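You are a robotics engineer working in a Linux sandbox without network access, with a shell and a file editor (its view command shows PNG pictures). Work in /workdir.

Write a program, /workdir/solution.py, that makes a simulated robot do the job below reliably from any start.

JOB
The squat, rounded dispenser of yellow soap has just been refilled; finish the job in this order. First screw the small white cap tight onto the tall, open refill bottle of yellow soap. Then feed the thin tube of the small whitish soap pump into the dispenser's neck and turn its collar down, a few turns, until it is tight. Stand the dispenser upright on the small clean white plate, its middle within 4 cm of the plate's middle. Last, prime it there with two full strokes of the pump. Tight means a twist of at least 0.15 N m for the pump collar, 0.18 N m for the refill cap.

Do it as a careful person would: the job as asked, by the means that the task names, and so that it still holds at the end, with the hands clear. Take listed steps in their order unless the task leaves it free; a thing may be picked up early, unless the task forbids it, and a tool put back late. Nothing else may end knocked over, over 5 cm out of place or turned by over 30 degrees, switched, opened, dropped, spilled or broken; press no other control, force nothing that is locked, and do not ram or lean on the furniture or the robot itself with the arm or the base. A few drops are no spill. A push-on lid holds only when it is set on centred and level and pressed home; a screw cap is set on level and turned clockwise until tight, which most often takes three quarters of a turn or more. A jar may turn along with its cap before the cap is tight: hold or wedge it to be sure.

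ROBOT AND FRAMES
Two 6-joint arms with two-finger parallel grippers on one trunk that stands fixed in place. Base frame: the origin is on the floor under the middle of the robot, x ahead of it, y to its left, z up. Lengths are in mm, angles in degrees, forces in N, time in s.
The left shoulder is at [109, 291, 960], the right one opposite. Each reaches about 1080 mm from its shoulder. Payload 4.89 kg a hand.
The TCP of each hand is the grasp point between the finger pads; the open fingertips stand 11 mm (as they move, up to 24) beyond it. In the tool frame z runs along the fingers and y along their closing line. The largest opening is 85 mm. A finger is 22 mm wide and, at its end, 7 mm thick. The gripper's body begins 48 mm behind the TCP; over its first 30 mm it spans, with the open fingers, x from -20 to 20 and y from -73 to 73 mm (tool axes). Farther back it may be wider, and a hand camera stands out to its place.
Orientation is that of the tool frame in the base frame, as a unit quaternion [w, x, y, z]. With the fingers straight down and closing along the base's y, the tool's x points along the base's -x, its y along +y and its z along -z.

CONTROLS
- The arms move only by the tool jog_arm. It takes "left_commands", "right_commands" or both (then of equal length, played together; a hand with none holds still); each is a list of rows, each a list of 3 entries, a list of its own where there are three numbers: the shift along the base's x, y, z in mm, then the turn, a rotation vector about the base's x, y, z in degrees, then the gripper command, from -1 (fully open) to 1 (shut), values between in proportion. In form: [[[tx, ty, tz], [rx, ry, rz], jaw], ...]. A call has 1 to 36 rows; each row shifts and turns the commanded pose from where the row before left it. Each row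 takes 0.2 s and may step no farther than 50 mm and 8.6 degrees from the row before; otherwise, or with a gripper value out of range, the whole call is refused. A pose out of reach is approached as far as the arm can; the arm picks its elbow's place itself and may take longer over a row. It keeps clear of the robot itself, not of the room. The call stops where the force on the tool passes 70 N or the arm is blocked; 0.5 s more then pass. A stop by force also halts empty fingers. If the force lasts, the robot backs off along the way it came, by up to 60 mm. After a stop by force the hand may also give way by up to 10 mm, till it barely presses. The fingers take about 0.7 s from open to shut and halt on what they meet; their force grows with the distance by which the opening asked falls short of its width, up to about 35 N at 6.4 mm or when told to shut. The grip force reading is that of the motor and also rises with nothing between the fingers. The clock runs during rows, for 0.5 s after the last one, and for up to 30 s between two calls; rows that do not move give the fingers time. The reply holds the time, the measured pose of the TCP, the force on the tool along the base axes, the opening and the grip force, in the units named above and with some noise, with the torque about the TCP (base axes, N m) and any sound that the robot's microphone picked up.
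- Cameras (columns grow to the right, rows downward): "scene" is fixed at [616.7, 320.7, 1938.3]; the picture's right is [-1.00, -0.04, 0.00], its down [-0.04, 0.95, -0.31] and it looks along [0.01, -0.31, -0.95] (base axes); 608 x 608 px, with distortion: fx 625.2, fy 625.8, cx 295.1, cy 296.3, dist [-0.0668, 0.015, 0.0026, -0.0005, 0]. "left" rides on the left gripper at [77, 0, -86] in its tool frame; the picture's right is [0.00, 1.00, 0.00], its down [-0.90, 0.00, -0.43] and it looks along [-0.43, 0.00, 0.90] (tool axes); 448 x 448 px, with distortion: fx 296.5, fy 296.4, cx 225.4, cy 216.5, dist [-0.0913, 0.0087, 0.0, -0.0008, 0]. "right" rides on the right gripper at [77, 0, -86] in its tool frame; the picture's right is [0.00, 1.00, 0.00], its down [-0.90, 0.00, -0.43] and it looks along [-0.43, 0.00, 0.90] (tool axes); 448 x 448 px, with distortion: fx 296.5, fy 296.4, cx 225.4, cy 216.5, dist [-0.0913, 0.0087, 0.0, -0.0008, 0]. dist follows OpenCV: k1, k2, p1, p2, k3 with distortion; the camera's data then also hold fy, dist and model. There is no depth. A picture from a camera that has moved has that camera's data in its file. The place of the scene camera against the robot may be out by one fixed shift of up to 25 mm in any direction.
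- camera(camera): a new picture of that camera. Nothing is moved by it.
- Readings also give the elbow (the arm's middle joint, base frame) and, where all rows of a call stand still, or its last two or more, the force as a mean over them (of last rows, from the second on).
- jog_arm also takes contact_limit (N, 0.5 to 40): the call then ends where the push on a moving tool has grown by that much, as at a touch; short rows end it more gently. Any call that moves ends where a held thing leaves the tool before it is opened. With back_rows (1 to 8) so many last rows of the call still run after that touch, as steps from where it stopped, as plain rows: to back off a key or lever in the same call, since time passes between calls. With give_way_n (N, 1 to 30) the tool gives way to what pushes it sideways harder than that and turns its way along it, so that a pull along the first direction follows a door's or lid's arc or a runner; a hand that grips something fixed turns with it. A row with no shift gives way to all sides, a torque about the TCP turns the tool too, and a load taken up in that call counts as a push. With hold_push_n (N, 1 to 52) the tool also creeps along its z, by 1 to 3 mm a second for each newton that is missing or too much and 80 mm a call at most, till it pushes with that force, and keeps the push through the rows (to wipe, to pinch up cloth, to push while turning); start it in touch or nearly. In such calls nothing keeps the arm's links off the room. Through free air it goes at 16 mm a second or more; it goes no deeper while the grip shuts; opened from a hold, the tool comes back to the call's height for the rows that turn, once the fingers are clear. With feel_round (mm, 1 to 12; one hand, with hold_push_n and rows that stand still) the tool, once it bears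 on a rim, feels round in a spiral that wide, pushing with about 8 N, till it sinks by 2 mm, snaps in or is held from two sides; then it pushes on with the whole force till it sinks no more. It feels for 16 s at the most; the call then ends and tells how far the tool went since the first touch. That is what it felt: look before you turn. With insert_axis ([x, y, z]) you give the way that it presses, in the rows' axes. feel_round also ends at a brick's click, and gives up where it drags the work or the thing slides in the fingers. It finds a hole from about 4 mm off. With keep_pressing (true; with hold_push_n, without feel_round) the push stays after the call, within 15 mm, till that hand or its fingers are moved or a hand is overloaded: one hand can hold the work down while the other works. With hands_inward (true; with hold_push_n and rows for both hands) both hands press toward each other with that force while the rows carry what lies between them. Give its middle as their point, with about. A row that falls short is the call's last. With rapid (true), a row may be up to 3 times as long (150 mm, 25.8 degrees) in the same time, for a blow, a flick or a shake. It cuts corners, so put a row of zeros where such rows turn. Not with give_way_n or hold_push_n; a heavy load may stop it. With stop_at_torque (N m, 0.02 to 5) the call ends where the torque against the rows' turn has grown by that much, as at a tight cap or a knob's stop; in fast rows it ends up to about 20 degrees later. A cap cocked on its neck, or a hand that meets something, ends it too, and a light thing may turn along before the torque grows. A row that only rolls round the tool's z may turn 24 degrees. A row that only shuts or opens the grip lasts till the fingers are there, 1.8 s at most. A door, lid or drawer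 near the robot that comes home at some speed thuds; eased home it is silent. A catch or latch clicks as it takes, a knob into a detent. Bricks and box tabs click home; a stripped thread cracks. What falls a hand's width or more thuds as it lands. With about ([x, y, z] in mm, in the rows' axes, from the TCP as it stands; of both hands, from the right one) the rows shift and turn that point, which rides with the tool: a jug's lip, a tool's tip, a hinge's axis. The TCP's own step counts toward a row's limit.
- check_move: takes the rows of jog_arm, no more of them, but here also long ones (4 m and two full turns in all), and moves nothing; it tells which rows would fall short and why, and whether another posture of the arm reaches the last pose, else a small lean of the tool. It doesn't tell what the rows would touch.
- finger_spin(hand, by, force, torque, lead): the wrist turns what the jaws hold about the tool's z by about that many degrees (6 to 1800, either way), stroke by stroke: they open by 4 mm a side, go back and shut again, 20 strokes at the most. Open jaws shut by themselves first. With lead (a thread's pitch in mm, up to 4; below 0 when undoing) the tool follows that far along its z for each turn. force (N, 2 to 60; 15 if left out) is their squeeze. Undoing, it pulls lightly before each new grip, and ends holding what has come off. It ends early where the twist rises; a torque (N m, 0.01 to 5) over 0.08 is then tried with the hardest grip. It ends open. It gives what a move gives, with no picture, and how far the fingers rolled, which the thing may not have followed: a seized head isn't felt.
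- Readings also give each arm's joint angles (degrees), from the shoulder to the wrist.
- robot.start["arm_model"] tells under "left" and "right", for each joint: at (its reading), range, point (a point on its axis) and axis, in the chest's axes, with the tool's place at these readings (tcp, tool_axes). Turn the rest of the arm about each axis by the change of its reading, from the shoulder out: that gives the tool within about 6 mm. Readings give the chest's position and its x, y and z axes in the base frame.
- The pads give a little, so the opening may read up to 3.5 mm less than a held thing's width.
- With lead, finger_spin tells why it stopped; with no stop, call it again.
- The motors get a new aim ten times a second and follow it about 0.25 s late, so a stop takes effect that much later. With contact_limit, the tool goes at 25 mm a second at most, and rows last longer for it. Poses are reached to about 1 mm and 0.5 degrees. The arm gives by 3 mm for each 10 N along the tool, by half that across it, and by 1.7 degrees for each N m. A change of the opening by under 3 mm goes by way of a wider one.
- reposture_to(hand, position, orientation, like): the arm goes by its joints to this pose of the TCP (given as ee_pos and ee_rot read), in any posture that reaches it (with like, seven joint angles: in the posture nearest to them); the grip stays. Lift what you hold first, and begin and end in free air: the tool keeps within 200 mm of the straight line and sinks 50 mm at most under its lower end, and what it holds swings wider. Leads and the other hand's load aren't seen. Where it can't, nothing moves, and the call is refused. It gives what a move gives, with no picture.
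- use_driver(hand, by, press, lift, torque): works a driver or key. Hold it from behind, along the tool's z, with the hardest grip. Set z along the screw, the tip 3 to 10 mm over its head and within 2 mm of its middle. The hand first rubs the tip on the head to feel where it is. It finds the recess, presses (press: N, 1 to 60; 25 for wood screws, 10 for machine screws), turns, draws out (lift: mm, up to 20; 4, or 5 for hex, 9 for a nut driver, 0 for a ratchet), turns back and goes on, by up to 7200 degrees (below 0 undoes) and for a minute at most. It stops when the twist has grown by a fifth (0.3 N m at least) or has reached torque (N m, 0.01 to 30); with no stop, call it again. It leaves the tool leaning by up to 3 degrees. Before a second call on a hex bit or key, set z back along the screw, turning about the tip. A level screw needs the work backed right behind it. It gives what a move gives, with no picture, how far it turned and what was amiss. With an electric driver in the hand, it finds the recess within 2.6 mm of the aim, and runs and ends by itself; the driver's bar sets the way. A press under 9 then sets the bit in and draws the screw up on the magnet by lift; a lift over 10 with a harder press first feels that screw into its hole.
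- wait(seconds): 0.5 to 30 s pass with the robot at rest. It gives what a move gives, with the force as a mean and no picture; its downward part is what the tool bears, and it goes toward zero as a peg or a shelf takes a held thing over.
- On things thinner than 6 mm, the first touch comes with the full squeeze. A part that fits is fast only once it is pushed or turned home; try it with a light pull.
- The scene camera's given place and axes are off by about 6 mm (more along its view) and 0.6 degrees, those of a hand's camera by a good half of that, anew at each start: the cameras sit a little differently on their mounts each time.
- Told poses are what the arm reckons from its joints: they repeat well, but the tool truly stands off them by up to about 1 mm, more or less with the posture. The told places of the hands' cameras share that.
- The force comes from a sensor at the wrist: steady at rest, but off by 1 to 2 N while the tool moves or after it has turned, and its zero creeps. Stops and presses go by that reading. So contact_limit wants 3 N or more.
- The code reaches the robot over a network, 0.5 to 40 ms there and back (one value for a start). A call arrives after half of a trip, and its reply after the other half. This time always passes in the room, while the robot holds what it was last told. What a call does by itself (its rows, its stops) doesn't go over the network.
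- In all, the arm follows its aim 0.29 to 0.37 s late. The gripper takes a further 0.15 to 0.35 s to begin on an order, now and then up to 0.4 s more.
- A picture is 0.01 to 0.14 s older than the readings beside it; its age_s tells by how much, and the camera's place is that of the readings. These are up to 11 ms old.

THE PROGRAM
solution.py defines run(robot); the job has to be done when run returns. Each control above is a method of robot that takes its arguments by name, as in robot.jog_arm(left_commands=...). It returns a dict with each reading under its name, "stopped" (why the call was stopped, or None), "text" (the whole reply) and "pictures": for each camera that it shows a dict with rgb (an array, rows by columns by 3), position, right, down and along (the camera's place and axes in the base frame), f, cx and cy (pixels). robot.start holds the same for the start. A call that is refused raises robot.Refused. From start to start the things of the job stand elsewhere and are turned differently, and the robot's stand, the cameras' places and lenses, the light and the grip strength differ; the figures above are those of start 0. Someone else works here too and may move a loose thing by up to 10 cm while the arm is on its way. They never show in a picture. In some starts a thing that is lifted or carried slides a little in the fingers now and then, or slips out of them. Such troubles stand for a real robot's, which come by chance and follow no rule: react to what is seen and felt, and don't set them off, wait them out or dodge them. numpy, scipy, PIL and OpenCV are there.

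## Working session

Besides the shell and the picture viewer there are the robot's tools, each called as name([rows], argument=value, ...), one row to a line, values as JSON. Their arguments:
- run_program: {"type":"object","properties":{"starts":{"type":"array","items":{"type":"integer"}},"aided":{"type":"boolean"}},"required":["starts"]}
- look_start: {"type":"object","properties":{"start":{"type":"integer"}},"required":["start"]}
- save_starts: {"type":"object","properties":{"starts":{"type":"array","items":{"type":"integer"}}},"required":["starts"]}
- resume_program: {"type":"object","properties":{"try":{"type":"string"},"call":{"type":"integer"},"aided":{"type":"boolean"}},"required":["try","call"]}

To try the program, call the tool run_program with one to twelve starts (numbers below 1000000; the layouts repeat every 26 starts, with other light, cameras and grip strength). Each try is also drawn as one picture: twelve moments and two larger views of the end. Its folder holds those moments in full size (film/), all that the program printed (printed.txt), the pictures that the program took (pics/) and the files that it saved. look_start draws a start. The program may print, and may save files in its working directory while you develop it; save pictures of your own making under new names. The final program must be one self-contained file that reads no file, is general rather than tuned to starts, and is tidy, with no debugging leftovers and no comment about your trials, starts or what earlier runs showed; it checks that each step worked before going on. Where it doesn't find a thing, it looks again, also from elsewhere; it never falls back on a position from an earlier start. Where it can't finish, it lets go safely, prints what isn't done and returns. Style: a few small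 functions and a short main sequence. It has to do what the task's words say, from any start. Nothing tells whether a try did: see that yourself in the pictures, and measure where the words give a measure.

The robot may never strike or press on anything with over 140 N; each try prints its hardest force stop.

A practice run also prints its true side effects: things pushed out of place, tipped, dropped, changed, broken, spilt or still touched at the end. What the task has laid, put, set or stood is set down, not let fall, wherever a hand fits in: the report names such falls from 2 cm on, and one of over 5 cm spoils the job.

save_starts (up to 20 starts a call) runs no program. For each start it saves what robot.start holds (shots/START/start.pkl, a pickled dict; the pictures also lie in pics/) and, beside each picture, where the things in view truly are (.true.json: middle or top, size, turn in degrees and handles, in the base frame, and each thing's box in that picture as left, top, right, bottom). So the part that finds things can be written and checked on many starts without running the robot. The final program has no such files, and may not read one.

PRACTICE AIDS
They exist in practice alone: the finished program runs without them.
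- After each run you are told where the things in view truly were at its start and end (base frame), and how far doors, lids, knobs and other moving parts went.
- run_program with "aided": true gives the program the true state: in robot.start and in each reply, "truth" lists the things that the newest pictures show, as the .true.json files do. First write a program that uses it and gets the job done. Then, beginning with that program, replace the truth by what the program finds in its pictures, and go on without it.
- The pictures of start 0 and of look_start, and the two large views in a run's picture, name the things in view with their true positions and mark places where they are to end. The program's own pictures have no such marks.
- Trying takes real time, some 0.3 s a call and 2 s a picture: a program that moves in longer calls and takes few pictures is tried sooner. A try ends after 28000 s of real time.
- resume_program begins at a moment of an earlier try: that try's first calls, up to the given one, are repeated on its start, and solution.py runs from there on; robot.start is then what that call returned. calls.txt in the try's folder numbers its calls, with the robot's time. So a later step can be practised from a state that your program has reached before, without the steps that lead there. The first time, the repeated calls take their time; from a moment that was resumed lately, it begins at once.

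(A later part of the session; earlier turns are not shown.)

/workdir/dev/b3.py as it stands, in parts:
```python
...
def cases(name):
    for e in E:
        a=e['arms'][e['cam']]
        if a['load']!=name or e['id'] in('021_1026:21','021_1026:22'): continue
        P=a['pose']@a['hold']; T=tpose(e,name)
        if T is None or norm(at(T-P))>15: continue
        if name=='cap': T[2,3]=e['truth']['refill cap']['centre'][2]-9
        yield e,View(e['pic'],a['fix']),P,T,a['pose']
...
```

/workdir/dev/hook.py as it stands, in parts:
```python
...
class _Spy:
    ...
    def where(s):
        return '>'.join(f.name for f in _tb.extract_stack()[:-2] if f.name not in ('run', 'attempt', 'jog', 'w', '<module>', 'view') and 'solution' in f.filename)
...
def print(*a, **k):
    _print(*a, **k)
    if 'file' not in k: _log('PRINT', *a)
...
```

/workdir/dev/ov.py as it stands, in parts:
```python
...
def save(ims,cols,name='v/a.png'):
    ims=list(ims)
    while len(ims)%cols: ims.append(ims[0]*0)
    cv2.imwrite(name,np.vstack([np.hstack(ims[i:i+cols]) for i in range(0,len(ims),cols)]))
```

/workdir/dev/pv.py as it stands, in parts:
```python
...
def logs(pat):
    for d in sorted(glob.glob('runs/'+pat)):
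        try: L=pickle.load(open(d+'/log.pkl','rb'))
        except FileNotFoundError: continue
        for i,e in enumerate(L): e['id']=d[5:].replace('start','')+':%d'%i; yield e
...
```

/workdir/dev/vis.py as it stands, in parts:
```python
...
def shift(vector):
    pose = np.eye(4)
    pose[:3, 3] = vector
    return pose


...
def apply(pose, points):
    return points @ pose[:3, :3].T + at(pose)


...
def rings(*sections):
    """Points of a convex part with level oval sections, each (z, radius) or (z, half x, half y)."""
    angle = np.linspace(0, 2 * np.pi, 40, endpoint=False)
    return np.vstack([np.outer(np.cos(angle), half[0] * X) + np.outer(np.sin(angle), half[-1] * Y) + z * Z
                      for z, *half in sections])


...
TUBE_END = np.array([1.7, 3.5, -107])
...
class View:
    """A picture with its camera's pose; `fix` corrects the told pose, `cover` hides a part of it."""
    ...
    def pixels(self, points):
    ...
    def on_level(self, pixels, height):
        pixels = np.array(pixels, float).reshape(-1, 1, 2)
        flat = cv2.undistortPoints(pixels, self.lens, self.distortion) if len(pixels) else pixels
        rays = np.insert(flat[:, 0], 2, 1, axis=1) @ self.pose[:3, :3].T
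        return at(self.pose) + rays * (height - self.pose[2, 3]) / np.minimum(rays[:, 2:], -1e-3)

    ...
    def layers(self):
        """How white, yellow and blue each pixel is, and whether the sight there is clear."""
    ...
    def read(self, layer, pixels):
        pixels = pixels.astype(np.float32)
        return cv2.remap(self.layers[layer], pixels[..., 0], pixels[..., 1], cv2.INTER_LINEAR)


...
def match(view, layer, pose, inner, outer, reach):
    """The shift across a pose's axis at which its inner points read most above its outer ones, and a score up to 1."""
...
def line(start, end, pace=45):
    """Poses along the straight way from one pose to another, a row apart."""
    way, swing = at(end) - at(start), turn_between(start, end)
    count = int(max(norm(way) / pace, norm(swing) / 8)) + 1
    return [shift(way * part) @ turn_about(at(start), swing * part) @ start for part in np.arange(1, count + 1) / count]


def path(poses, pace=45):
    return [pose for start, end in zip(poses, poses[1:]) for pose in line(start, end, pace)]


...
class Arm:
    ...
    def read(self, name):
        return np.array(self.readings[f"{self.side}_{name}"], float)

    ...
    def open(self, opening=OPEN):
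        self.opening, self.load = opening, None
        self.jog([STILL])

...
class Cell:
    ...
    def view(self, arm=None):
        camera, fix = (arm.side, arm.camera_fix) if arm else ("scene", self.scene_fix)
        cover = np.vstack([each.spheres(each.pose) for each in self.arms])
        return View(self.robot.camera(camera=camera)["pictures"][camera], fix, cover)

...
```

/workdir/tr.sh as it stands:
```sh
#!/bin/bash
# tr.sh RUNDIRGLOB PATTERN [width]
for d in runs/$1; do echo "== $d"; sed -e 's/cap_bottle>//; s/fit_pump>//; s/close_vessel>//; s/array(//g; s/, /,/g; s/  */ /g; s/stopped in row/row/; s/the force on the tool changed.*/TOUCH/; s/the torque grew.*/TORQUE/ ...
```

```bash
cd /workdir && ./tr.sh '026_*' 'set_on|in hand|mouth| fix' 230 | tail -32; cat runs/025_start3004/pics/133_left.json; python3 - <<'E'
import sys; sys.path.insert(0,'dev')
from pv import *
import json
from PIL import Image
E=[e for e in logs('026*') if 'inspect_load' in e['where'] and e['arms'][e['cam']]['load']=='pump']
ims=[]
def crop(rgb,v,P):
    im=np.clip(np.array(rgb)[200:400,150:310].astype(float)*2,0,255).astype(np.uint8); im=cv2.resize(im,None,fx=2.8,fy=2.8,interpolation=cv2.INTER_CUBIC)
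    for q in v.pixels(apply(P,np.vstack([[TUBE_END],rings((24,8.2))[::4]]))): cv2.circle(im,(int((q[0]-150+.5)*2.8),int((q[1]-200+.5)*2.8)),1,(0,255,0),-1)
    return im
for e in E:
    a=e['arms'][e['cam']]; v=View(e['pic'],a['fix']); P=a['pose']@a['hold']; ims.append(crop(e['pic']['rgb'],v,P))
for f in '133 135 143 152 189 192 197 199 205'.split(): ims.append(crop(Image.open(f'runs/025_start3004/pics/{f}_left.png').convert('RGB'),v,P))
ims+= [ims[0]*0]*(-len(ims)%4)
Image.fromarray(np.vstack([np.hstack(ims[i:i+4]) for i in range(0,len(ims),4)])).save('v/a.png'); print(len(E))
E
```

```text
 96.5 in hand None
 97.9 r set_on>inspect_load>travel>move 3 [695.5,-427.4,1134.5] F [1.3,-2.1,-0.4] Mz 0.12 w 32.1 j7 2.0 cap err [ 0.2 -0.4 0.7] [1.0,1] 
 97.9 PIC 22 right set_on>inspect_load
 97.9 in hand None
 99.6 r set_on>inspect_load>travel>move 5 [735.5,-307.0,1134.2] F [1.1,-2.5,-0.5] Mz 0.15 w 32.1 j7 13.0 cap err [ 0. -0.2 0.4] [1.0,0] 
 99.6 PIC 23 right set_on>inspect_load
 99.6 in hand None
 101.8 r set_on>seat_part>move 7 [656.8,-347.7,1134.9] F [1.8,-1.8,-0.6] Mz 0.09 w 32.1 j7 9.3 cap err [ 0.1 0.3 -0.1] [1.0,0] 
 104.3 r set_on>seat_part>feel_in>move 11 [656.5,-347.5,1103.2] F [-0.3,0.6,0.6] Mz -0.02 w 32.1 j7 9.2 cap err [-0.1 0.3 0.3] [1.0,0] row 10 (right hand): TOUCH
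 105.5 r set_on>release>open 1 [656.5,-347.5,1103.2] F [0.1,0.0,0.4] Mz -0.01 w 57.3 j7 9.2 
 107.1 r set_on>release>move 5 [629.4,-340.1,1138.0] F [0.3,-0.2,-0.1] Mz 0.01 w 57.3 j7 9.8 
 178.8 l look_at_mouth>look_down>travel>move 12 [721.6,219.8,1088.8] F [1.3,2.1,-0.3] Mz 0.04 w 85.2 j7 5.4 
 178.8 PIC 28 left look_at_mouth>look_down
 178.8 mouth [ 0.1 -0.3 0. ]
 180.7 l set_on>pick_up>take>travel>move 6 [635.5,355.3,1120.5] F [0.9,0.8,-0.4] Mz -0.02 w 52.5 j7 -6.4 
 180.7 PIC 29 scene set_on>pick_up>take>watch
 183.0 l set_on>pick_up>take>move 7 [635.9,356.2,1000.1] F [0.5,1.2,-0.4] Mz -0.04 w 52.5 j7 -6.5 
 183.0 PIC 30 left set_on>pick_up>take
 185.6 l set_on>pick_up>take>move 9 [669.8,354.9,927.1] F [0.9,1.4,0.4] Mz -0.06 w 52.5 j7 -5.8 
 187.0 l set_on>pick_up>take>close 1 [669.8,354.9,927.1] F [1.2,1.2,0.3] Mz -0.04 w 27.9 j7 -5.8 
 188.8 l set_on>pick_up>move 6 [636.1,355.4,999.7] F [1.2,1.2,-0.9] Mz -0.07 w 27.9 j7 -6.4 pump err [-0.2 -0.3 0.6] [[1.0,0.0,0.0],-0.0] 
 192.5 l set_on>inspect_load>travel>move 15 [660.7,309.4,1173.9] F [3.6,4.6,0.0] Mz 0.15 w 27.6 j7 15.5 pump err [-1.4 -1.2 -0.9] [[-0.02,-0.02,-1.0],-0.0] 
 192.5 PIC 31 left set_on>inspect_load
 192.5 in hand None
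 194.4 l set_on>inspect_load>travel>move 5 [621.1,189.8,1174.1] F [4.2,4.1,-0.8] Mz 0.04 w 27.6 j7 20.3 pump err [-1. -1.6 -0.5] [[-0.02,-0.03,-1.0],-0.0] 
 194.4 PIC 32 left set_on>inspect_load
 194.4 in hand ([0.4,0.3,0. ]),[-1.5, 0.5, 0. ]))
 196.2 l set_on>seat_part>move 5 [656.3,228.3,1174.0] F [3.1,3.6,-0.6] Mz 0.1 w 27.6 j7 20.7 pump err [-0.6 -1.4 -1. ] [[-0.01,0.0,-1.0],-0.0] 
 202.9 l set_on>seat_part>feel_in>move 34 [658.1,228.5,1050.2] F [-0.4,0.5,2.3] Mz 0.07 w 27.6 j7 20.1 pump err [-1.2 -0.9 -0.8] [[0.0,-0.01,-1.0],-0.0] row 31 (left hand): TOUCH
 208.9 l set_on>seat_part>feel_in 3 [659.0,228.4,1043.3] F [0.4,0.6,1.5] Mz -0.06 w 27.6 j7 19.8 pump err [-0.7 -1.3 -0.7] [[0.01,0.0,-1.0],-0.0] row 3 (left hand): it sank and bears again,or is held from two sides; the commanded 
 210.3 l set_on>release>open 1 [659.0,228.4,1043.3] F [-0.1,-0.1,0.6] Mz 0.01 w 51.6 j7 19.8 
 212.1 l set_on>release>move 6 [686.3,258.0,1063.5] F [0.2,0.4,0.0] Mz 0.02 w 51.6 j7 18.6 
{"position": [693.1, 342.1, 1281.2], "right": [-0.7319, 0.6815, 0.0057], "down": [0.522, 0.5658, -0.6384], "along": [-0.4382, -0.4642, -0.7697], "f": 296.5, "cx": 225.4, "cy": 216.5, "fy": 296.4, "dist": [-0.0913, 0.0087, 0.0, -0.0008, 0], "model": "radial", "age_s": 0.015}2
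```

View /workdir/v/a.png

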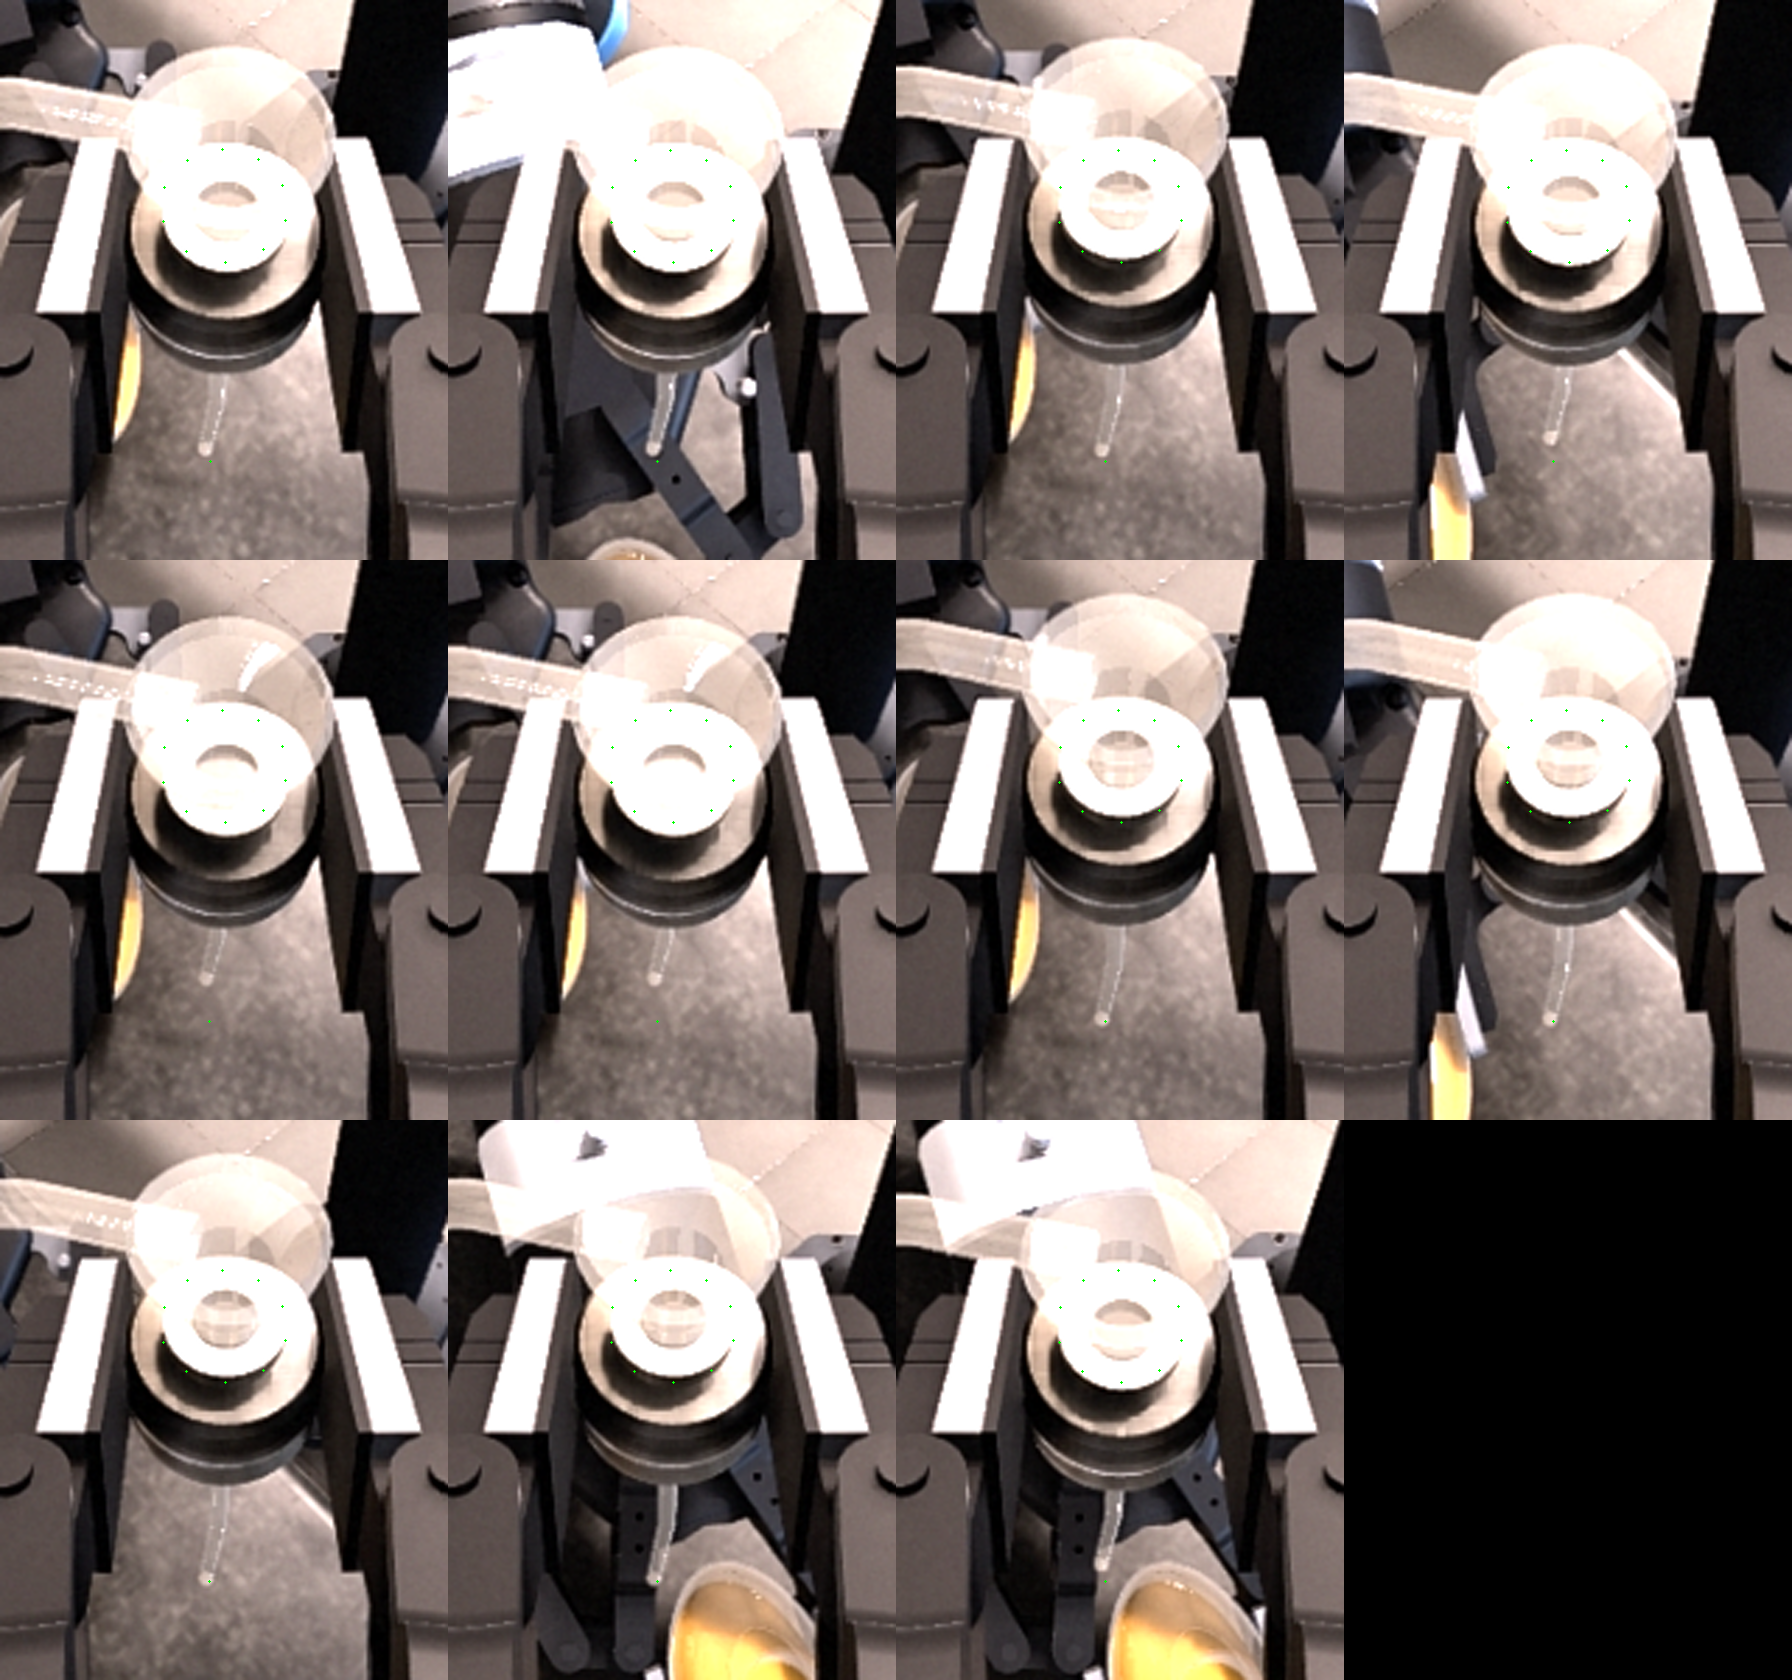

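```bash
cd /workdir && python3 dev/b3.py pump refresh && cat > dev/b4.py <<'E'
import sys; sys.path.insert(0,'dev')
sys.argv=sys.argv[:1]
from b3 import *
C=list(cases('pump')); print(len(C))
def match2(view, layer, pose, inner, outer, reach, soft):
    steps = np.linspace(-reach, reach, 81)
    offsets = np.array(list(product(steps, steps, [0])))
    high, low = (view.read(layer, view.pixels(apply(pose, points + offsets[:, None]))) for points in (inner, outer))
    scores = np.tanh((high - low) / soft).mean(axis=1)
    return offsets, scores
def trial(soft,z0,n,side=4,bey=11,ne=4):
    R=[]
    for e,v,P,T,tool in C:
        ring, rs = match(v, "shade", P, rings((24, 7.5), (24, 5.2)), rings((24, 8.9), (24, 3.8)), 10)
        Q=P@shift(ring)
        f=(z0+62)/(-45); tube=np.linspace((1.7*f,3.5*f,z0),TUBE_END,n); beyond=TUBE_END+np.linspace((-2,0,-bey),(2,0,-bey),ne)
        o,s=match2(v,'shade',Q,np.vstack([tube,tube,[TUBE_END]*ne]),np.vstack([tube+side*X,tube-side*X,beyond]),16,soft)
        err=norm((apply(Q,TUBE_END+o)-apply(T,TUBE_END))[:,:2],axis=1)
        R.append((e['id'],rs,s.max(),err[s.argmax()],s[err>7].max(),s[err<4].max()))
    return R
if __name__=='__main__':
  for a in [(0.04,-95,4),(0.02,-95,4),(0.02,-85,8,4,11,8),(0.015,-85,8,4,11,8),(0.02,-85,8,3.5,9,8),(0.03,-85,8,3.5,9,8)]:
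    R=trial(*a); A=np.array([r[1:] for r in R]); good=A[:,2]<4.5
    print(a,'good',good.sum(),'score pct',np.round(np.percentile(A[good,1],(0,5,20,50)),2).tolist(),'bad',[(r[0],round(float(r[2]),2),round(float(r[3]),1)) for r in R if r[3]>=4.5],'margin',np.round(np.percentile(A[:,4]-A[:,3],(0,5,20,50)),2).tolist(), 'ring',np.round(np.percentile(A[:,0],(0,5,50)),2).tolist())
E
python3 dev/b4.py
```

```text
0 found 56 of 101 err [1.3 2.4 3.9] prior [ 1.4 25.1 54.1] []
 none: 014_1:27 019_7:47 019_7:48 019_7:49 020_17:26 020_17:27 020_20:27 020_20:28 020_20:29 020_22:29 020_22:30 020_22:31 020_23:31 020_23:32 020_23:33 021_1031:26 021_1031:27 021_1039:29 021_1039:30 021_1039:31 023_1026:33 023_1028:31 023_2004:26 023_2004:27 023_2008:29 023_2008:30 023_2010:26 023_2010:27 023_2010:28 023_2011:29 023_2014:30 024_17:26 024_17:27 024_17:29 024_17:30 024_17:31 024_17:32 024_17:33 024_17:34 024_17:42 024_17:43 024_7:54 024_7:55 024_7:56 026_3004:31
4 found 56 of 101 err [1.4 2.9 5.6] prior [ 3.2 25.  57.4] ['014_8:21']
101Traceback (most recent call last):
  File "/workdir/dev/b4.py", line 23, in <module>
    R=trial(*a); A=np.array([r[1:] for r in R]); good=A[:,2]<4.5
  File "/workdir/dev/b4.py", line 19, in trial
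    R.append((e['id'],rs,s.max(),err[s.argmax()],s[err>7].max(),s[err<4].max()))
                                                                ~~~~~~~~~~~~^^
    return umr_maximum(a, axis, None, out, keepdims, initial, where)
ValueError: zero-size array to reduction operation maximum which has no identity
```

```bash
cd /workdir && sed -i "s/^C=list(cases('pump')); /C=[c for c in cases('pump') if norm((apply(c[2],TUBE_END)-apply(c[3],TUBE_END))[:2])<14]; /" dev/b4.py && python3 dev/b4.py; python3 - <<'E'
import sys; sys.path.insert(0,'dev')
from b3 import *
print([(c[0]['id'],int(norm((apply(c[2],TUBE_END)-apply(c[3],TUBE_END))[:2]))) for c in cases('pump') if norm((apply(c[2],TUBE_END)-apply(c[3],TUBE_END))[:2])>4])
E
```

```text
89
(0.04, -95, 4) good 81 score pct [0.5, 0.66, 0.78, 0.97] bad [('014_1:27', 0.77, 18.3), ('020_20:28', 0.71, 15.2), ('020_20:29', 0.75, 13.3), ('020_22:30', 0.87, 17.1), ('021_1039:30', 0.9, 18.5), ('023_2004:27', 0.89, 13.0), ('023_2008:29', 0.84, 22.6), ('023_2014:30', 0.86, 11.8)] margin [-0.64, -0.12, 0.11, 0.16] ring [0.41, 0.49, 0.62]
(0.02, -95, 4) good 82 score pct [0.75, 0.89, 0.96, 1.0] bad [('014_1:27', 0.85, 18.0), ('020_20:28', 0.94, 6.7), ('020_20:29', 0.82, 13.5), ('021_1039:29', 0.95, 14.4), ('021_1039:30', 0.92, 19.8), ('023_2004:27', 0.97, 13.0), ('023_2014:30', 0.92, 12.2)] margin [-0.65, -0.06, 0.04, 0.1] ring [0.41, 0.49, 0.62]
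(0.02, -85, 8, 4, 11, 8) good 83 score pct [0.63, 0.83, 0.92, 1.0] bad [('014_1:27', 0.72, 17.3), ('020_20:28', 0.77, 7.5), ('020_20:29', 0.78, 14.1), ('021_1039:29', 0.87, 14.8), ('021_1039:30', 0.94, 19.6), ('023_2014:30', 0.91, 12.3)] margin [-0.52, -0.03, 0.06, 0.12] ring [0.41, 0.49, 0.62]
(0.015, -85, 8, 4, 11, 8) good 82 score pct [0.7, 0.89, 0.96, 1.0] bad [('014_1:27', 0.72, 16.8), ('020_20:28', 0.84, 7.9), ('020_20:29', 0.82, 14.3), ('021_1039:29', 0.91, 14.8), ('021_1039:30', 0.95, 19.8), ('021_1039:31', 0.96, 16.6), ('023_2014:30', 0.94, 12.3)] margin [-0.48, -0.02, 0.04, 0.08] ring [0.41, 0.49, 0.62]
(0.02, -85, 8, 3.5, 9, 8) good 83 score pct [0.64, 0.82, 0.91, 1.0] bad [('014_1:27', 0.69, 17.6), ('020_20:28', 0.78, 16.2), ('020_20:29', 0.74, 14.2), ('021_1039:30', 0.91, 19.6), ('023_2004:27', 0.95, 14.5), ('023_2014:30', 0.87, 11.9)] margin [-0.49, -0.06, 0.07, 0.14] ring [0.41, 0.49, 0.62]
(0.03, -85, 8, 3.5, 9, 8) good 82 score pct [0.51, 0.69, 0.81, 0.98] bad [('014_1:27', 0.67, 17.6), ('020_20:28', 0.71, 15.8), ('020_20:29', 0.69, 14.2), ('021_1039:30', 0.9, 18.5), ('023_2004:27', 0.91, 14.5), ('023_2008:29', 0.85, 22.6), ('023_2014:30', 0.82, 11.1)] margin [-0.47, -0.09, 0.1, 0.17] ring [0.41, 0.49, 0.62]
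[('014_7:23', 7), ('016_7:29', 6), ('016_7:37', 4), ('019_7:46', 12), ('019_7:47', 28), ('019_7:48', 27), ('019_7:49', 32), ('020_5:29', 7), ('023_1026:34', 5), ('023_2005:28', 5), ('024_17:29', 25), ('024_17:30', 25), ('024_17:31', 25), ('024_17:32', 53), ('024_17:33', 53), ('024_17:34', 54), ('024_7:53', 10), ('024_7:54', 25), ('024_7:55', 25), ('024_7:56', 25)]
```

```bash
cd /workdir && python3 - <<'E'
import sys; sys.path.insert(0,'dev')
from b3 import *
from PIL import Image
ids='014_1:27 020_20:27 020_20:28 020_20:29 020_22:29 020_22:30 021_1039:29 021_1039:30 021_1039:31 023_2004:26 023_2004:27 023_2008:29 023_2014:30 020_23:31 023_2010:26 020_17:26 019_7:46 019_7:47 024_7:53 024_7:54 024_17:29 024_17:32 021_1031:26 023_1028:31'.split()
D={c[0]['id']:c for c in cases('pump')}; ims=[]
for i in ids:
    e,v,P,T,tool=D[i]; c=np.array(e['pic']['rgb'])[305:405,180:270].astype(float)
    im=np.clip(c*110/np.median(c),0,255).astype(np.uint8); im=cv2.resize(im,None,fx=3,fy=3,interpolation=cv2.INTER_CUBIC)
    q=v.pixels(apply(T,TUBE_END)); cv2.circle(im,(int((q[0]-180+.5)*3),int((q[1]-305+.5)*3)),1,(0,255,0),-1); cv2.putText(im,i,(3,290),0,.5,(0,255,255),1); ims.append(im)
Image.fromarray(np.vstack([np.hstack(ims[i:i+6]) for i in range(0,len(ims),6)])).save('v/a.png')
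E
```

```text
(no output)
```

View /workdir/v/a.png

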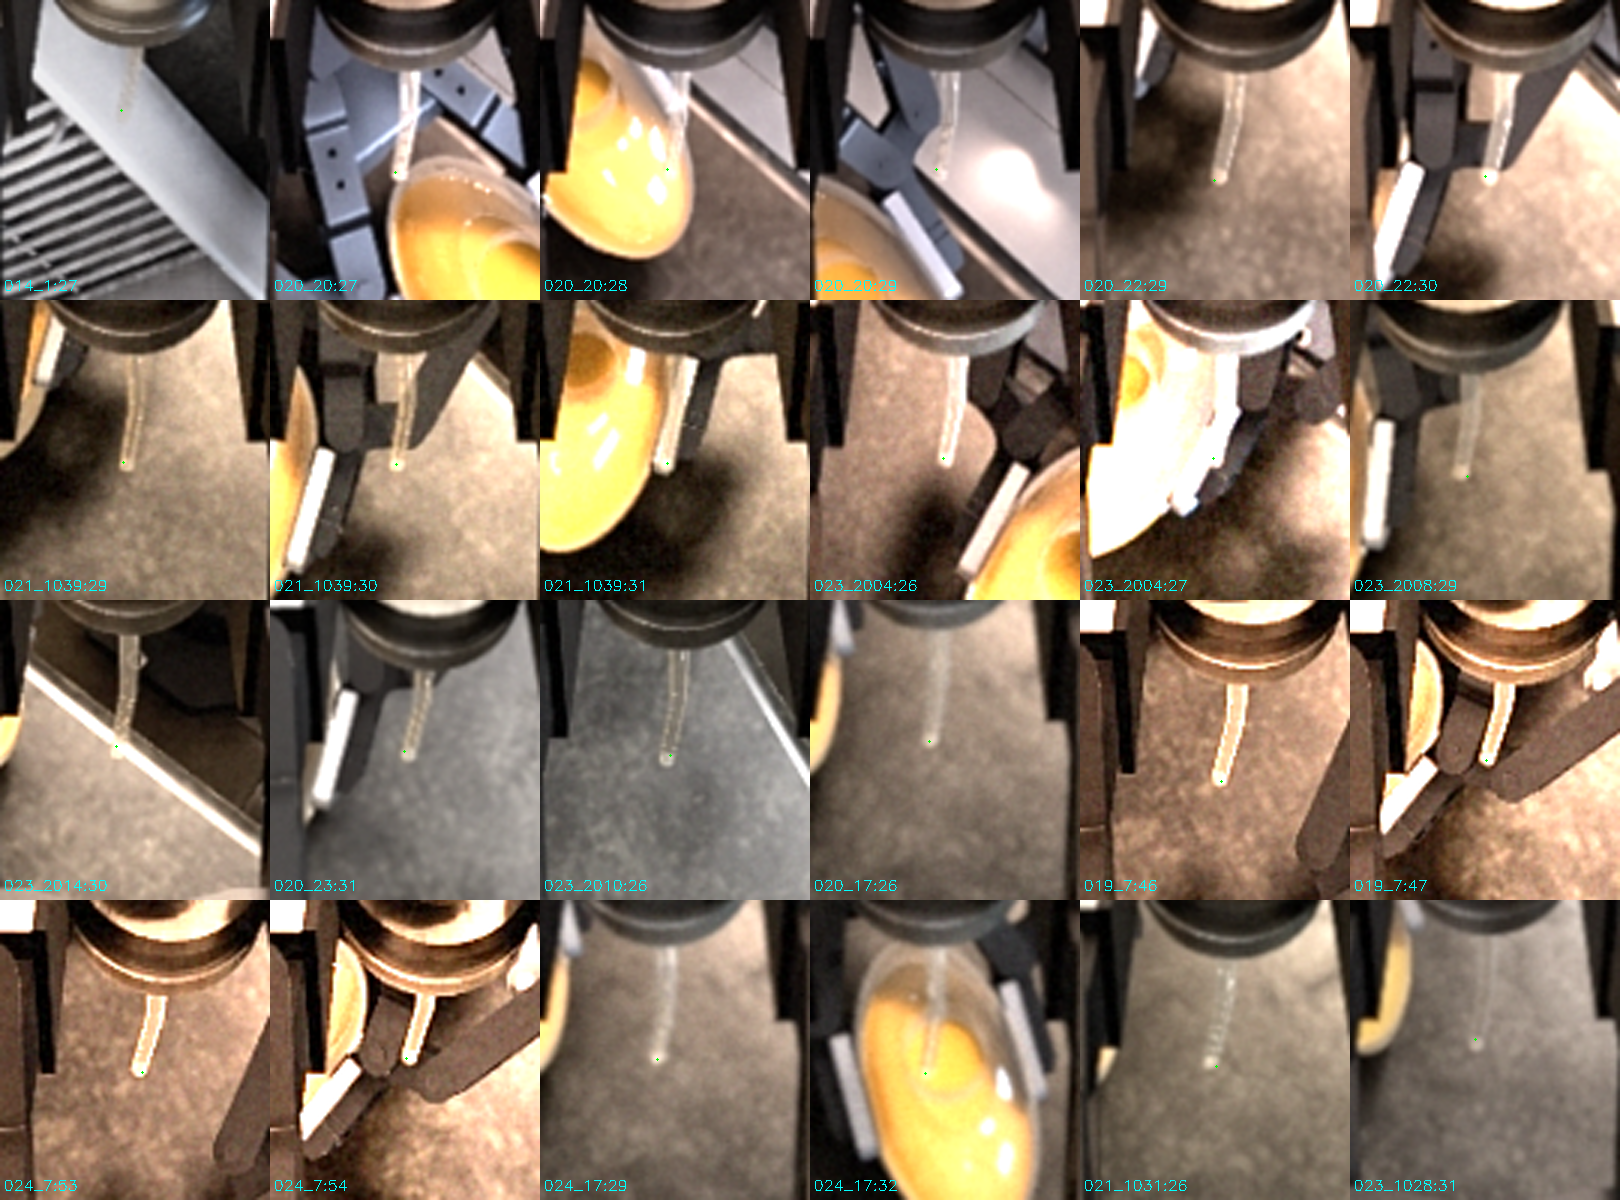

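```bash
cd /workdir && cat > dev/b5.py <<'E'
import sys; sys.path.insert(0,'dev')
from b4 import *
from multiprocessing import Pool
Qs=[]
for e,v,P,T,tool in C:
    ring, rs = match(v, "shade", P, rings((24, 7.5), (24, 5.2)), rings((24, 8.9), (24, 3.8)), 10); Qs.append(P@shift(ring))
def trial(a):
    soft,z0,n,side,bey,ne,nb,rt=a
    R=[]
    for (e,v,P,T,tool),Q in zip(C,Qs):
        f=(z0+62)/(-45); tube=np.linspace((1.7*f,3.5*f,z0),TUBE_END,n); d=(TUBE_END-tube[0])/norm(TUBE_END-tube[0])
        past=TUBE_END+np.outer(np.linspace(bey,bey+12,nb),d)
        if rt: beyond=TUBE_END+rings((0,rt))[::40//ne]
        else: beyond=TUBE_END+np.linspace((-2,0,-bey),(2,0,-bey),ne)
        o,s=match2(v,'shade',Q,np.vstack([tube,tube,np.tile(TUBE_END,(ne,1)),past+side*X,past-side*X]),np.vstack([tube+side*X,tube-side*X,beyond,past,past]),16,soft)
        s=s*(2*n+ne+2*nb)/(2*n+ne)
        err=norm((apply(Q,TUBE_END+o)-apply(T,TUBE_END))[:,:2],axis=1)
        R.append((s.max(),err[s.argmax()],s[err>9].max()))
    A=np.array(R); bad=A[:,1]>5; thr=A[bad,0].max() if bad.any() else 0
    return (int((A[:,0]>thr+0.02).sum()),int((~bad).sum()),round(float(thr),2),np.round(np.percentile(A[~bad,1],(50,90)),1).tolist(),np.round(np.percentile(A[:,0]-A[:,2],(10,50)),2).tolist(),a)
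if __name__=='__main__':
    G=[(soft,z0,8,side,10,ne,nb,rt) for soft in (0.01,0.02,0.03) for z0 in (-90,-82) for side in (3.3,4) for ne,rt in ((4,0),(8,0),(20,3.5),(40,3.5)) for nb in (0,4,8)]
    with Pool(8) as p: R=p.map(trial,G)
    for r in sorted(R,reverse=True)[:25]: print(r)
    print(trial((0.04,-95,4,4,11,4,0,0)))
E
nproc; time OMP_NUM_THREADS=1 timeout 560 python3 dev/b5.py
```

```text
2
89
(68, 84, 0.82, [1.2, 2.4], [0.05, 0.17], (0.03, -82, 8, 3.3, 10, 40, 0, 3.5))
(65, 85, 0.97, [1.5, 2.3], [0.01, 0.06], (0.01, -82, 8, 4, 10, 8, 0, 0))
(62, 84, 0.9, [1.2, 2.2], [0.04, 0.13], (0.02, -82, 8, 3.3, 10, 20, 0, 3.5))
(61, 84, 0.93, [1.4, 2.5], [0.04, 0.13], (0.02, -82, 8, 4, 10, 8, 0, 0))
(61, 82, 0.93, [1.2, 2.3], [0.03, 0.12], (0.02, -90, 8, 4, 10, 8, 0, 0))
(60, 83, 0.98, [1.5, 2.5], [0.01, 0.04], (0.01, -82, 8, 4, 10, 4, 0, 0))
(59, 80, 0.95, [1.3, 2.3], [0.02, 0.08], (0.02, -90, 8, 4, 10, 4, 0, 0))
(58, 84, 0.96, [1.2, 2.3], [0.01, 0.08], (0.01, -82, 8, 3.3, 10, 20, 0, 3.5))
(58, 83, 0.94, [1.3, 2.2], [0.06, 0.16], (0.02, -82, 8, 3.3, 10, 8, 0, 0))
(58, 83, 0.86, [1.2, 2.3], [0.05, 0.16], (0.03, -82, 8, 3.3, 10, 20, 0, 3.5))
(58, 82, 0.94, [1.4, 2.3], [0.04, 0.1], (0.02, -82, 8, 3.3, 10, 4, 0, 0))
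(58, 80, 0.91, [1.2, 2.3], [0.05, 0.16], (0.03, -90, 8, 4, 10, 8, 0, 0))
(56, 82, 0.95, [1.4, 2.5], [0.03, 0.08], (0.02, -82, 8, 4, 10, 4, 0, 0))
(56, 82, 0.91, [1.3, 2.4], [0.03, 0.17], (0.03, -82, 8, 4, 10, 8, 0, 0))
(56, 82, 0.9, [1.3, 2.2], [0.09, 0.19], (0.03, -82, 8, 3.3, 10, 8, 0, 0))
(55, 82, 0.92, [1.3, 2.2], [0.04, 0.12], (0.03, -82, 8, 3.3, 10, 4, 0, 0))
(54, 84, 0.92, [1.3, 2.2], [0.03, 0.12], (0.02, -82, 8, 4, 10, 20, 0, 3.5))
(54, 83, 0.94, [1.3, 2.3], [0.04, 0.13], (0.03, -90, 8, 3.3, 10, 4, 0, 0))
(53, 84, 0.98, [1.4, 2.5], [0.01, 0.05], (0.01, -82, 8, 3.3, 10, 4, 0, 0))
(52, 81, 0.94, [1.3, 2.5], [0.03, 0.1], (0.03, -82, 8, 4, 10, 4, 0, 0))
(51, 83, 0.95, [1.3, 2.3], [0.08, 0.19], (0.03, -90, 8, 3.3, 10, 8, 0, 0))
(51, 83, 0.93, [1.2, 2.5], [0.06, 0.14], (0.02, -82, 8, 3.3, 10, 40, 0, 3.5))
(49, 79, 0.96, [1.3, 2.3], [0.02, 0.1], (0.03, -90, 8, 4, 10, 4, 0, 0))
(46, 83, 0.9, [1.2, 2.5], [0.05, 0.16], (0.03, -82, 8, 4, 10, 40, 0, 3.5))
(42, 82, 0.92, [1.2, 2.4], [0.03, 0.15], (0.03, -82, 8, 4, 10, 20, 0, 3.5))
(55, 81, 0.9, [1.2, 2.3], [0.03, 0.17], (0.04, -95, 4, 4, 11, 4, 0, 0))
real	5m1.739s
user	7m54.320s
sys	1m44.778s
```

```bash
cd /workdir && cat > dev/b6.py <<'E'
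import sys; sys.path.insert(0,'dev')
from b5 import *
def ncc(v,Q,s1,s2,w,h,th,dot,soft,up):
    end,mid=v.pixels(apply(Q,np.array([TUBE_END,(0,0,-62)])))
    sk=np.zeros((101,101),np.float32); d=(mid-end)
    cv2.line(sk,(50,50),tuple((50+d).round().astype(int)),1,th); cv2.circle(sk,(50,50),2,dot,-1)
    band=lambda im: cv2.GaussianBlur(im,(0,0),s1)-cv2.GaussianBlur(im,(0,0),s2)
    im=np.tanh(band(cv2.getRectSubPix(v.layers['shade'],(101,101),tuple(end)))/soft)
    S=cv2.matchTemplate(cv2.getRectSubPix(im,(w+20,h+50),(50,50-up)),cv2.getRectSubPix(band(sk),(w,h),(50,50-up)),cv2.TM_CCOEFF_NORMED)
    px=end+np.dstack(np.meshgrid(np.arange(-10,11),np.arange(-25,26))).reshape(-1,2)
    return v.on_level(px,apply(Q,TUBE_END)[2]),S.ravel()
def trial(a,show=0):
    R=[]
    for (e,v,P,T,tool),Q in zip(C,Qs):
        p,s=ncc(v,Q,*a); err=norm((p-apply(T,TUBE_END))[:,:2],axis=1)
        R.append((s.max(),err[s.argmax()],s[err>9].max()))
    A=np.array(R); bad=A[:,1]>5; thr=A[bad,0].max() if bad.any() else 0
    if show: print([(C[i][0]['id'],round(float(A[i,0]),2),int(A[i,1])) for i in np.argsort(A[:,0])[:25]])
    return (int((A[:,0]>thr+0.03).sum()),int((~bad).sum()),round(float(thr),2),np.round(np.percentile(A[~bad,1],(50,90)),1).tolist(),np.round(np.percentile(A[:,0]-A[:,2],(10,50)),2).tolist(),a)
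if __name__=='__main__':
    G=[(s1,s2,w,h,th,dot,soft,up) for s1 in (0.8,1.3) for s2 in (2.5,5) for w in (13,) for h,up in ((21,2),(31,3)) for th in (2,3) for dot in (1,1.6) for soft in (0.005,0.015,1)]
    R=[trial(a) for a in G]
    for r in sorted(R,reverse=True)[:25]: print(r)
    trial(sorted(R)[-1][-1],1)
E
time OMP_NUM_THREADS=1 timeout 560 python3 dev/b6.py
```

```text
89
(64, 82, 0.67, [1.1, 2.1], [0.06, 0.21], (0.8, 2.5, 13, 21, 3, 1.6, 0.015, 2))
(63, 82, 0.7, [1.0, 2.3], [0.07, 0.23], (1.3, 2.5, 13, 21, 2, 1.6, 1, 2))
(63, 82, 0.7, [1.0, 2.2], [0.07, 0.23], (0.8, 5, 13, 21, 2, 1.6, 1, 2))
(60, 79, 0.59, [1.0, 2.3], [0.04, 0.21], (0.8, 2.5, 13, 21, 2, 1.6, 1, 2))
(59, 79, 0.62, [1.1, 2.1], [0.01, 0.18], (1.3, 5, 13, 31, 2, 1.6, 0.015, 3))
(58, 82, 0.8, [1.1, 2.1], [0.05, 0.24], (0.8, 5, 13, 21, 3, 1.6, 1, 2))
(58, 81, 0.66, [1.0, 2.3], [0.09, 0.25], (0.8, 5, 13, 31, 2, 1.6, 1, 3))
(58, 81, 0.64, [1.0, 2.3], [0.04, 0.17], (1.3, 2.5, 13, 21, 2, 1.6, 0.015, 2))
(58, 76, 0.68, [1.3, 2.2], [0.0, 0.17], (0.8, 5, 13, 21, 3, 1.6, 0.015, 2))
(57, 83, 0.65, [1.0, 2.3], [0.05, 0.27], (1.3, 2.5, 13, 31, 2, 1.6, 1, 3))
(56, 82, 0.75, [1.0, 2.2], [0.04, 0.21], (1.3, 2.5, 13, 21, 3, 1.6, 0.015, 2))
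(56, 81, 0.61, [1.1, 2.3], [0.04, 0.21], (1.3, 2.5, 13, 31, 2, 1.6, 0.015, 3))
(55, 83, 0.76, [1.1, 2.2], [0.08, 0.29], (1.3, 2.5, 13, 31, 3, 1.6, 1, 3))
(55, 82, 0.74, [1.0, 2.1], [0.08, 0.26], (0.8, 2.5, 13, 21, 3, 1.6, 1, 2))
(55, 81, 0.74, [1.2, 2.4], [0.04, 0.26], (1.3, 5, 13, 31, 2, 1.6, 1, 3))
(54, 82, 0.63, [1.0, 2.3], [0.02, 0.16], (1.3, 2.5, 13, 21, 2, 1, 0.015, 2))
(54, 81, 0.79, [1.3, 2.1], [0.02, 0.2], (1.3, 2.5, 13, 21, 3, 1, 1, 2))
(54, 81, 0.79, [1.0, 2.1], [0.06, 0.24], (1.3, 2.5, 13, 21, 3, 1.6, 1, 2))
(54, 80, 0.8, [1.3, 2.2], [0.01, 0.23], (0.8, 5, 13, 21, 3, 1, 1, 2))
(54, 80, 0.7, [1.2, 2.1], [0.03, 0.2], (0.8, 5, 13, 21, 2, 1, 1, 2))
(54, 78, 0.55, [1.2, 2.3], [0.02, 0.22], (0.8, 2.5, 13, 31, 2, 1.6, 1, 3))
(53, 81, 0.72, [1.1, 2.2], [0.06, 0.25], (1.3, 2.5, 13, 31, 3, 1.6, 0.015, 3))
(53, 81, 0.68, [1.0, 2.1], [0.02, 0.18], (1.3, 2.5, 13, 21, 2, 1, 1, 2))
(53, 79, 0.54, [1.1, 2.3], [0.02, 0.16], (0.8, 5, 13, 31, 2, 1.6, 0.015, 3))
(52, 83, 0.7, [1.0, 2.2], [0.07, 0.3], (0.8, 2.5, 13, 31, 3, 1.6, 1, 3))
[('014_1:27', 0.42, 5), ('020_20:29', 0.47, 8), ('020_20:28', 0.54, 12), ('023_2004:28', 0.56, 0), ('023_1026:34', 0.58, 8), ('024_17:44', 0.61, 0), ('024_16:42', 0.62, 0), ('021_1035:26', 0.62, 3), ('020_16:26', 0.62, 1), ('020_17:28', 0.62, 0), ('023_2008:31', 0.63, 0), ('023_2010:27', 0.63, 0), ('020_22:30', 0.64, 0), ('024_17:28', 0.64, 0), ('014_8:21', 0.66, 18), ('021_1039:30', 0.66, 0), ('023_2014:30', 0.66, 7), ('023_2004:27', 0.67, 13), ('020_5:29', 0.68, 1), ('023_1028:32', 0.68, 0), ('026_3004:32', 0.68, 2), ('014_2:21', 0.69, 4), ('026_3004:31', 0.69, 1), ('023_1028:31', 0.69, 1), ('023_1034:26', 0.69, 0)]
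real	0m13.185s
user	0m11.742s
sys	0m1.607s
```

```bash
cd /workdir && cat > dev/b7.py <<'E'
import sys; sys.path.insert(0,'dev')
from b5 import *
from PIL import Image
def ends(v,Q,z0,n,side,rt,soft,pen):
    f=(z0+62)/(-45); tube=np.linspace((1.7*f,3.5*f,z0),TUBE_END,n)
    o,s=match2(v,'shade',Q,np.vstack([tube,tube,[TUBE_END]*40]),np.vstack([tube+side*X,tube-side*X,TUBE_END+rings((0,*rt))]),16,soft)
    return o,s-pen*norm(o,axis=1)/16
k=[i for i,c in enumerate(C) if c[0]['id']=='026_3004:31'][0]
for a in [(-82,8,3.3,(3.5,),.04,0),(-82,10,3.3,(3.5,5),.04,0),(-82,10,3.3,(3.5,5),.02,0),(-82,10,3.5,(3.5,7),.02,0),(-82,20,3.5,(3.5,7),.02,0)]:
    R=[]
    for (e,v,P,T,tool),Q in zip(C,Qs):
        o,s=ends(v,Q,*a); R.append((s.max(),norm((apply(Q,TUBE_END+o[s.argmax()])-apply(T,TUBE_END))[:2])))
    A=np.array(R); print(a,'\n  good',np.round(np.percentile(A[A[:,1]<5,0],(0,5,10,20,30,50)),2).tolist(),'bad',[(C[i][0]['id'],round(float(A[i,0]),2),int(A[i,1])) for i in np.where(A[:,1]>=5)[0]])
    out=[]
    for f in '133 135 137 143 145 147 152 155 157 189 192 197 199 205'.split():
        v=View({**C[k][1].picture,'rgb':np.array(Image.open(f'runs/025_start3004/pics/{f}_left.png').convert('RGB'))},C[k][1].fix)
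        o,s=ends(v,Qs[k],*a); out.append('%s %s %.2f'%(f,o[s.argmax()][:2].round(),s.max()))
    print('  ',' | '.join(out))
E
time OMP_NUM_THREADS=1 timeout 560 python3 dev/b7.py
```

```text
89
(-82, 8, 3.3, (3.5,), 0.04, 0) 
  good [0.52, 0.67, 0.71, 0.75, 0.83, 0.9] bad [('014_1:27', 0.72, 17), ('020_20:28', 0.72, 16), ('020_20:29', 0.73, 12), ('023_2004:27', 0.72, 11), ('023_2014:30', 0.78, 12)]
   133 [ 2. -3.] 0.69 | 135 [ 3. -6.] 0.68 | 137 [ 2. -6.] 0.66 | 143 [  4. -11.] 0.62 | 145 [  4. -11.] 0.68 | 147 [  4. -11.] 0.61 | 152 [  4. -11.] 0.64 | 155 [  4. -12.] 0.59 | 157 [  5. -12.] 0.52 | 189 [ 1. -1.] 0.74 | 192 [ 2. -1.] 0.71 | 197 [ 1. -1.] 0.70 | 199 [ 0. -2.] 0.80 | 205 [ 2. -5.] 0.85
(-82, 10, 3.3, (3.5, 5), 0.04, 0) 
  good [0.5, 0.66, 0.69, 0.75, 0.82, 0.9] bad [('014_1:27', 0.69, 17), ('020_20:28', 0.73, 16), ('020_20:29', 0.75, 12), ('023_2004:27', 0.72, 8), ('023_2004:28', 0.85, 5), ('023_2008:29', 0.85, 23), ('023_2014:30', 0.79, 12)]
   133 [ 2. -3.] 0.66 | 135 [ 2. -6.] 0.67 | 137 [ 2. -6.] 0.64 | 143 [  4. -11.] 0.62 | 145 [  4. -11.] 0.66 | 147 [  4. -11.] 0.58 | 152 [  4. -11.] 0.62 | 155 [  4. -12.] 0.57 | 157 [  5. -12.] 0.49 | 189 [ 1. -1.] 0.73 | 192 [ 2. -1.] 0.69 | 197 [ 1. -1.] 0.67 | 199 [ 0. -2.] 0.80 | 205 [ 2. -5.] 0.86
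(-82, 10, 3.3, (3.5, 5), 0.02, 0) 
  good [0.73, 0.85, 0.88, 0.92, 0.93, 0.96] bad [('014_1:27', 0.79, 17), ('020_20:28', 0.84, 16), ('020_20:29', 0.81, 13), ('023_2004:27', 0.83, 8), ('023_2014:30', 0.86, 12)]
   133 [ 2. -3.] 0.83 | 135 [ 2. -6.] 0.85 | 137 [ 2. -6.] 0.81 | 143 [  4. -10.] 0.81 | 145 [  4. -10.] 0.83 | 147 [  4. -10.] 0.75 | 152 [  4. -10.] 0.80 | 155 [  4. -12.] 0.74 | 157 [  5. -12.] 0.67 | 189 [ 1. -1.] 0.87 | 192 [ 1. -1.] 0.87 | 197 [ 1. -1.] 0.84 | 199 [ 0. -2.] 0.92 | 205 [ 2. -6.] 0.95
(-82, 10, 3.5, (3.5, 7), 0.02, 0) 
  good [0.71, 0.85, 0.89, 0.92, 0.94, 0.96] bad [('014_1:27', 0.74, 17), ('015_13:29', 0.97, 5), ('020_20:28', 0.83, 16), ('020_20:29', 0.83, 13), ('023_2004:27', 0.87, 8), ('023_2014:30', 0.82, 12)]
   133 [ 2. -3.] 0.83 | 135 [ 2. -6.] 0.85 | 137 [ 2. -6.] 0.81 | 143 [  4. -10.] 0.80 | 145 [  4. -10.] 0.83 | 147 [  4. -10.] 0.75 | 152 [  4. -10.] 0.80 | 155 [  4. -11.] 0.76 | 157 [  5. -12.] 0.70 | 189 [ 1. -1.] 0.87 | 192 [ 1. -1.] 0.86 | 197 [ 1. -1.] 0.83 | 199 [ 0. -2.] 0.93 | 205 [ 2. -5.] 0.95
(-82, 20, 3.5, (3.5, 7), 0.02, 0) 
  good [0.64, 0.8, 0.85, 0.9, 0.95, 0.97] bad [('014_1:27', 0.7, 17), ('015_13:29', 0.98, 5), ('020_20:28', 0.78, 16), ('020_20:29', 0.82, 14), ('023_2004:27', 0.88, 8), ('023_2008:29', 0.94, 23), ('023_2014:30', 0.86, 12)]
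   133 [ 1. -3.] 0.78 | 135 [ 2. -6.] 0.79 | 137 [ 2. -6.] 0.74 | 143 [  4. -10.] 0.74 | 145 [  5. -10.] 0.77 | 147 [  5. -10.] 0.66 | 152 [  4. -10.] 0.73 | 155 [  5. -11.] 0.67 | 157 [  5. -12.] 0.59 | 189 [ 2. -0.] 0.82 | 192 [ 1. -1.] 0.83 | 197 [ 2. -1.] 0.77 | 199 [ 0. -2.] 0.92 | 205 [ 2. -6.] 0.92
real	0m46.797s
user	0m38.010s
sys	0m10.270s
```

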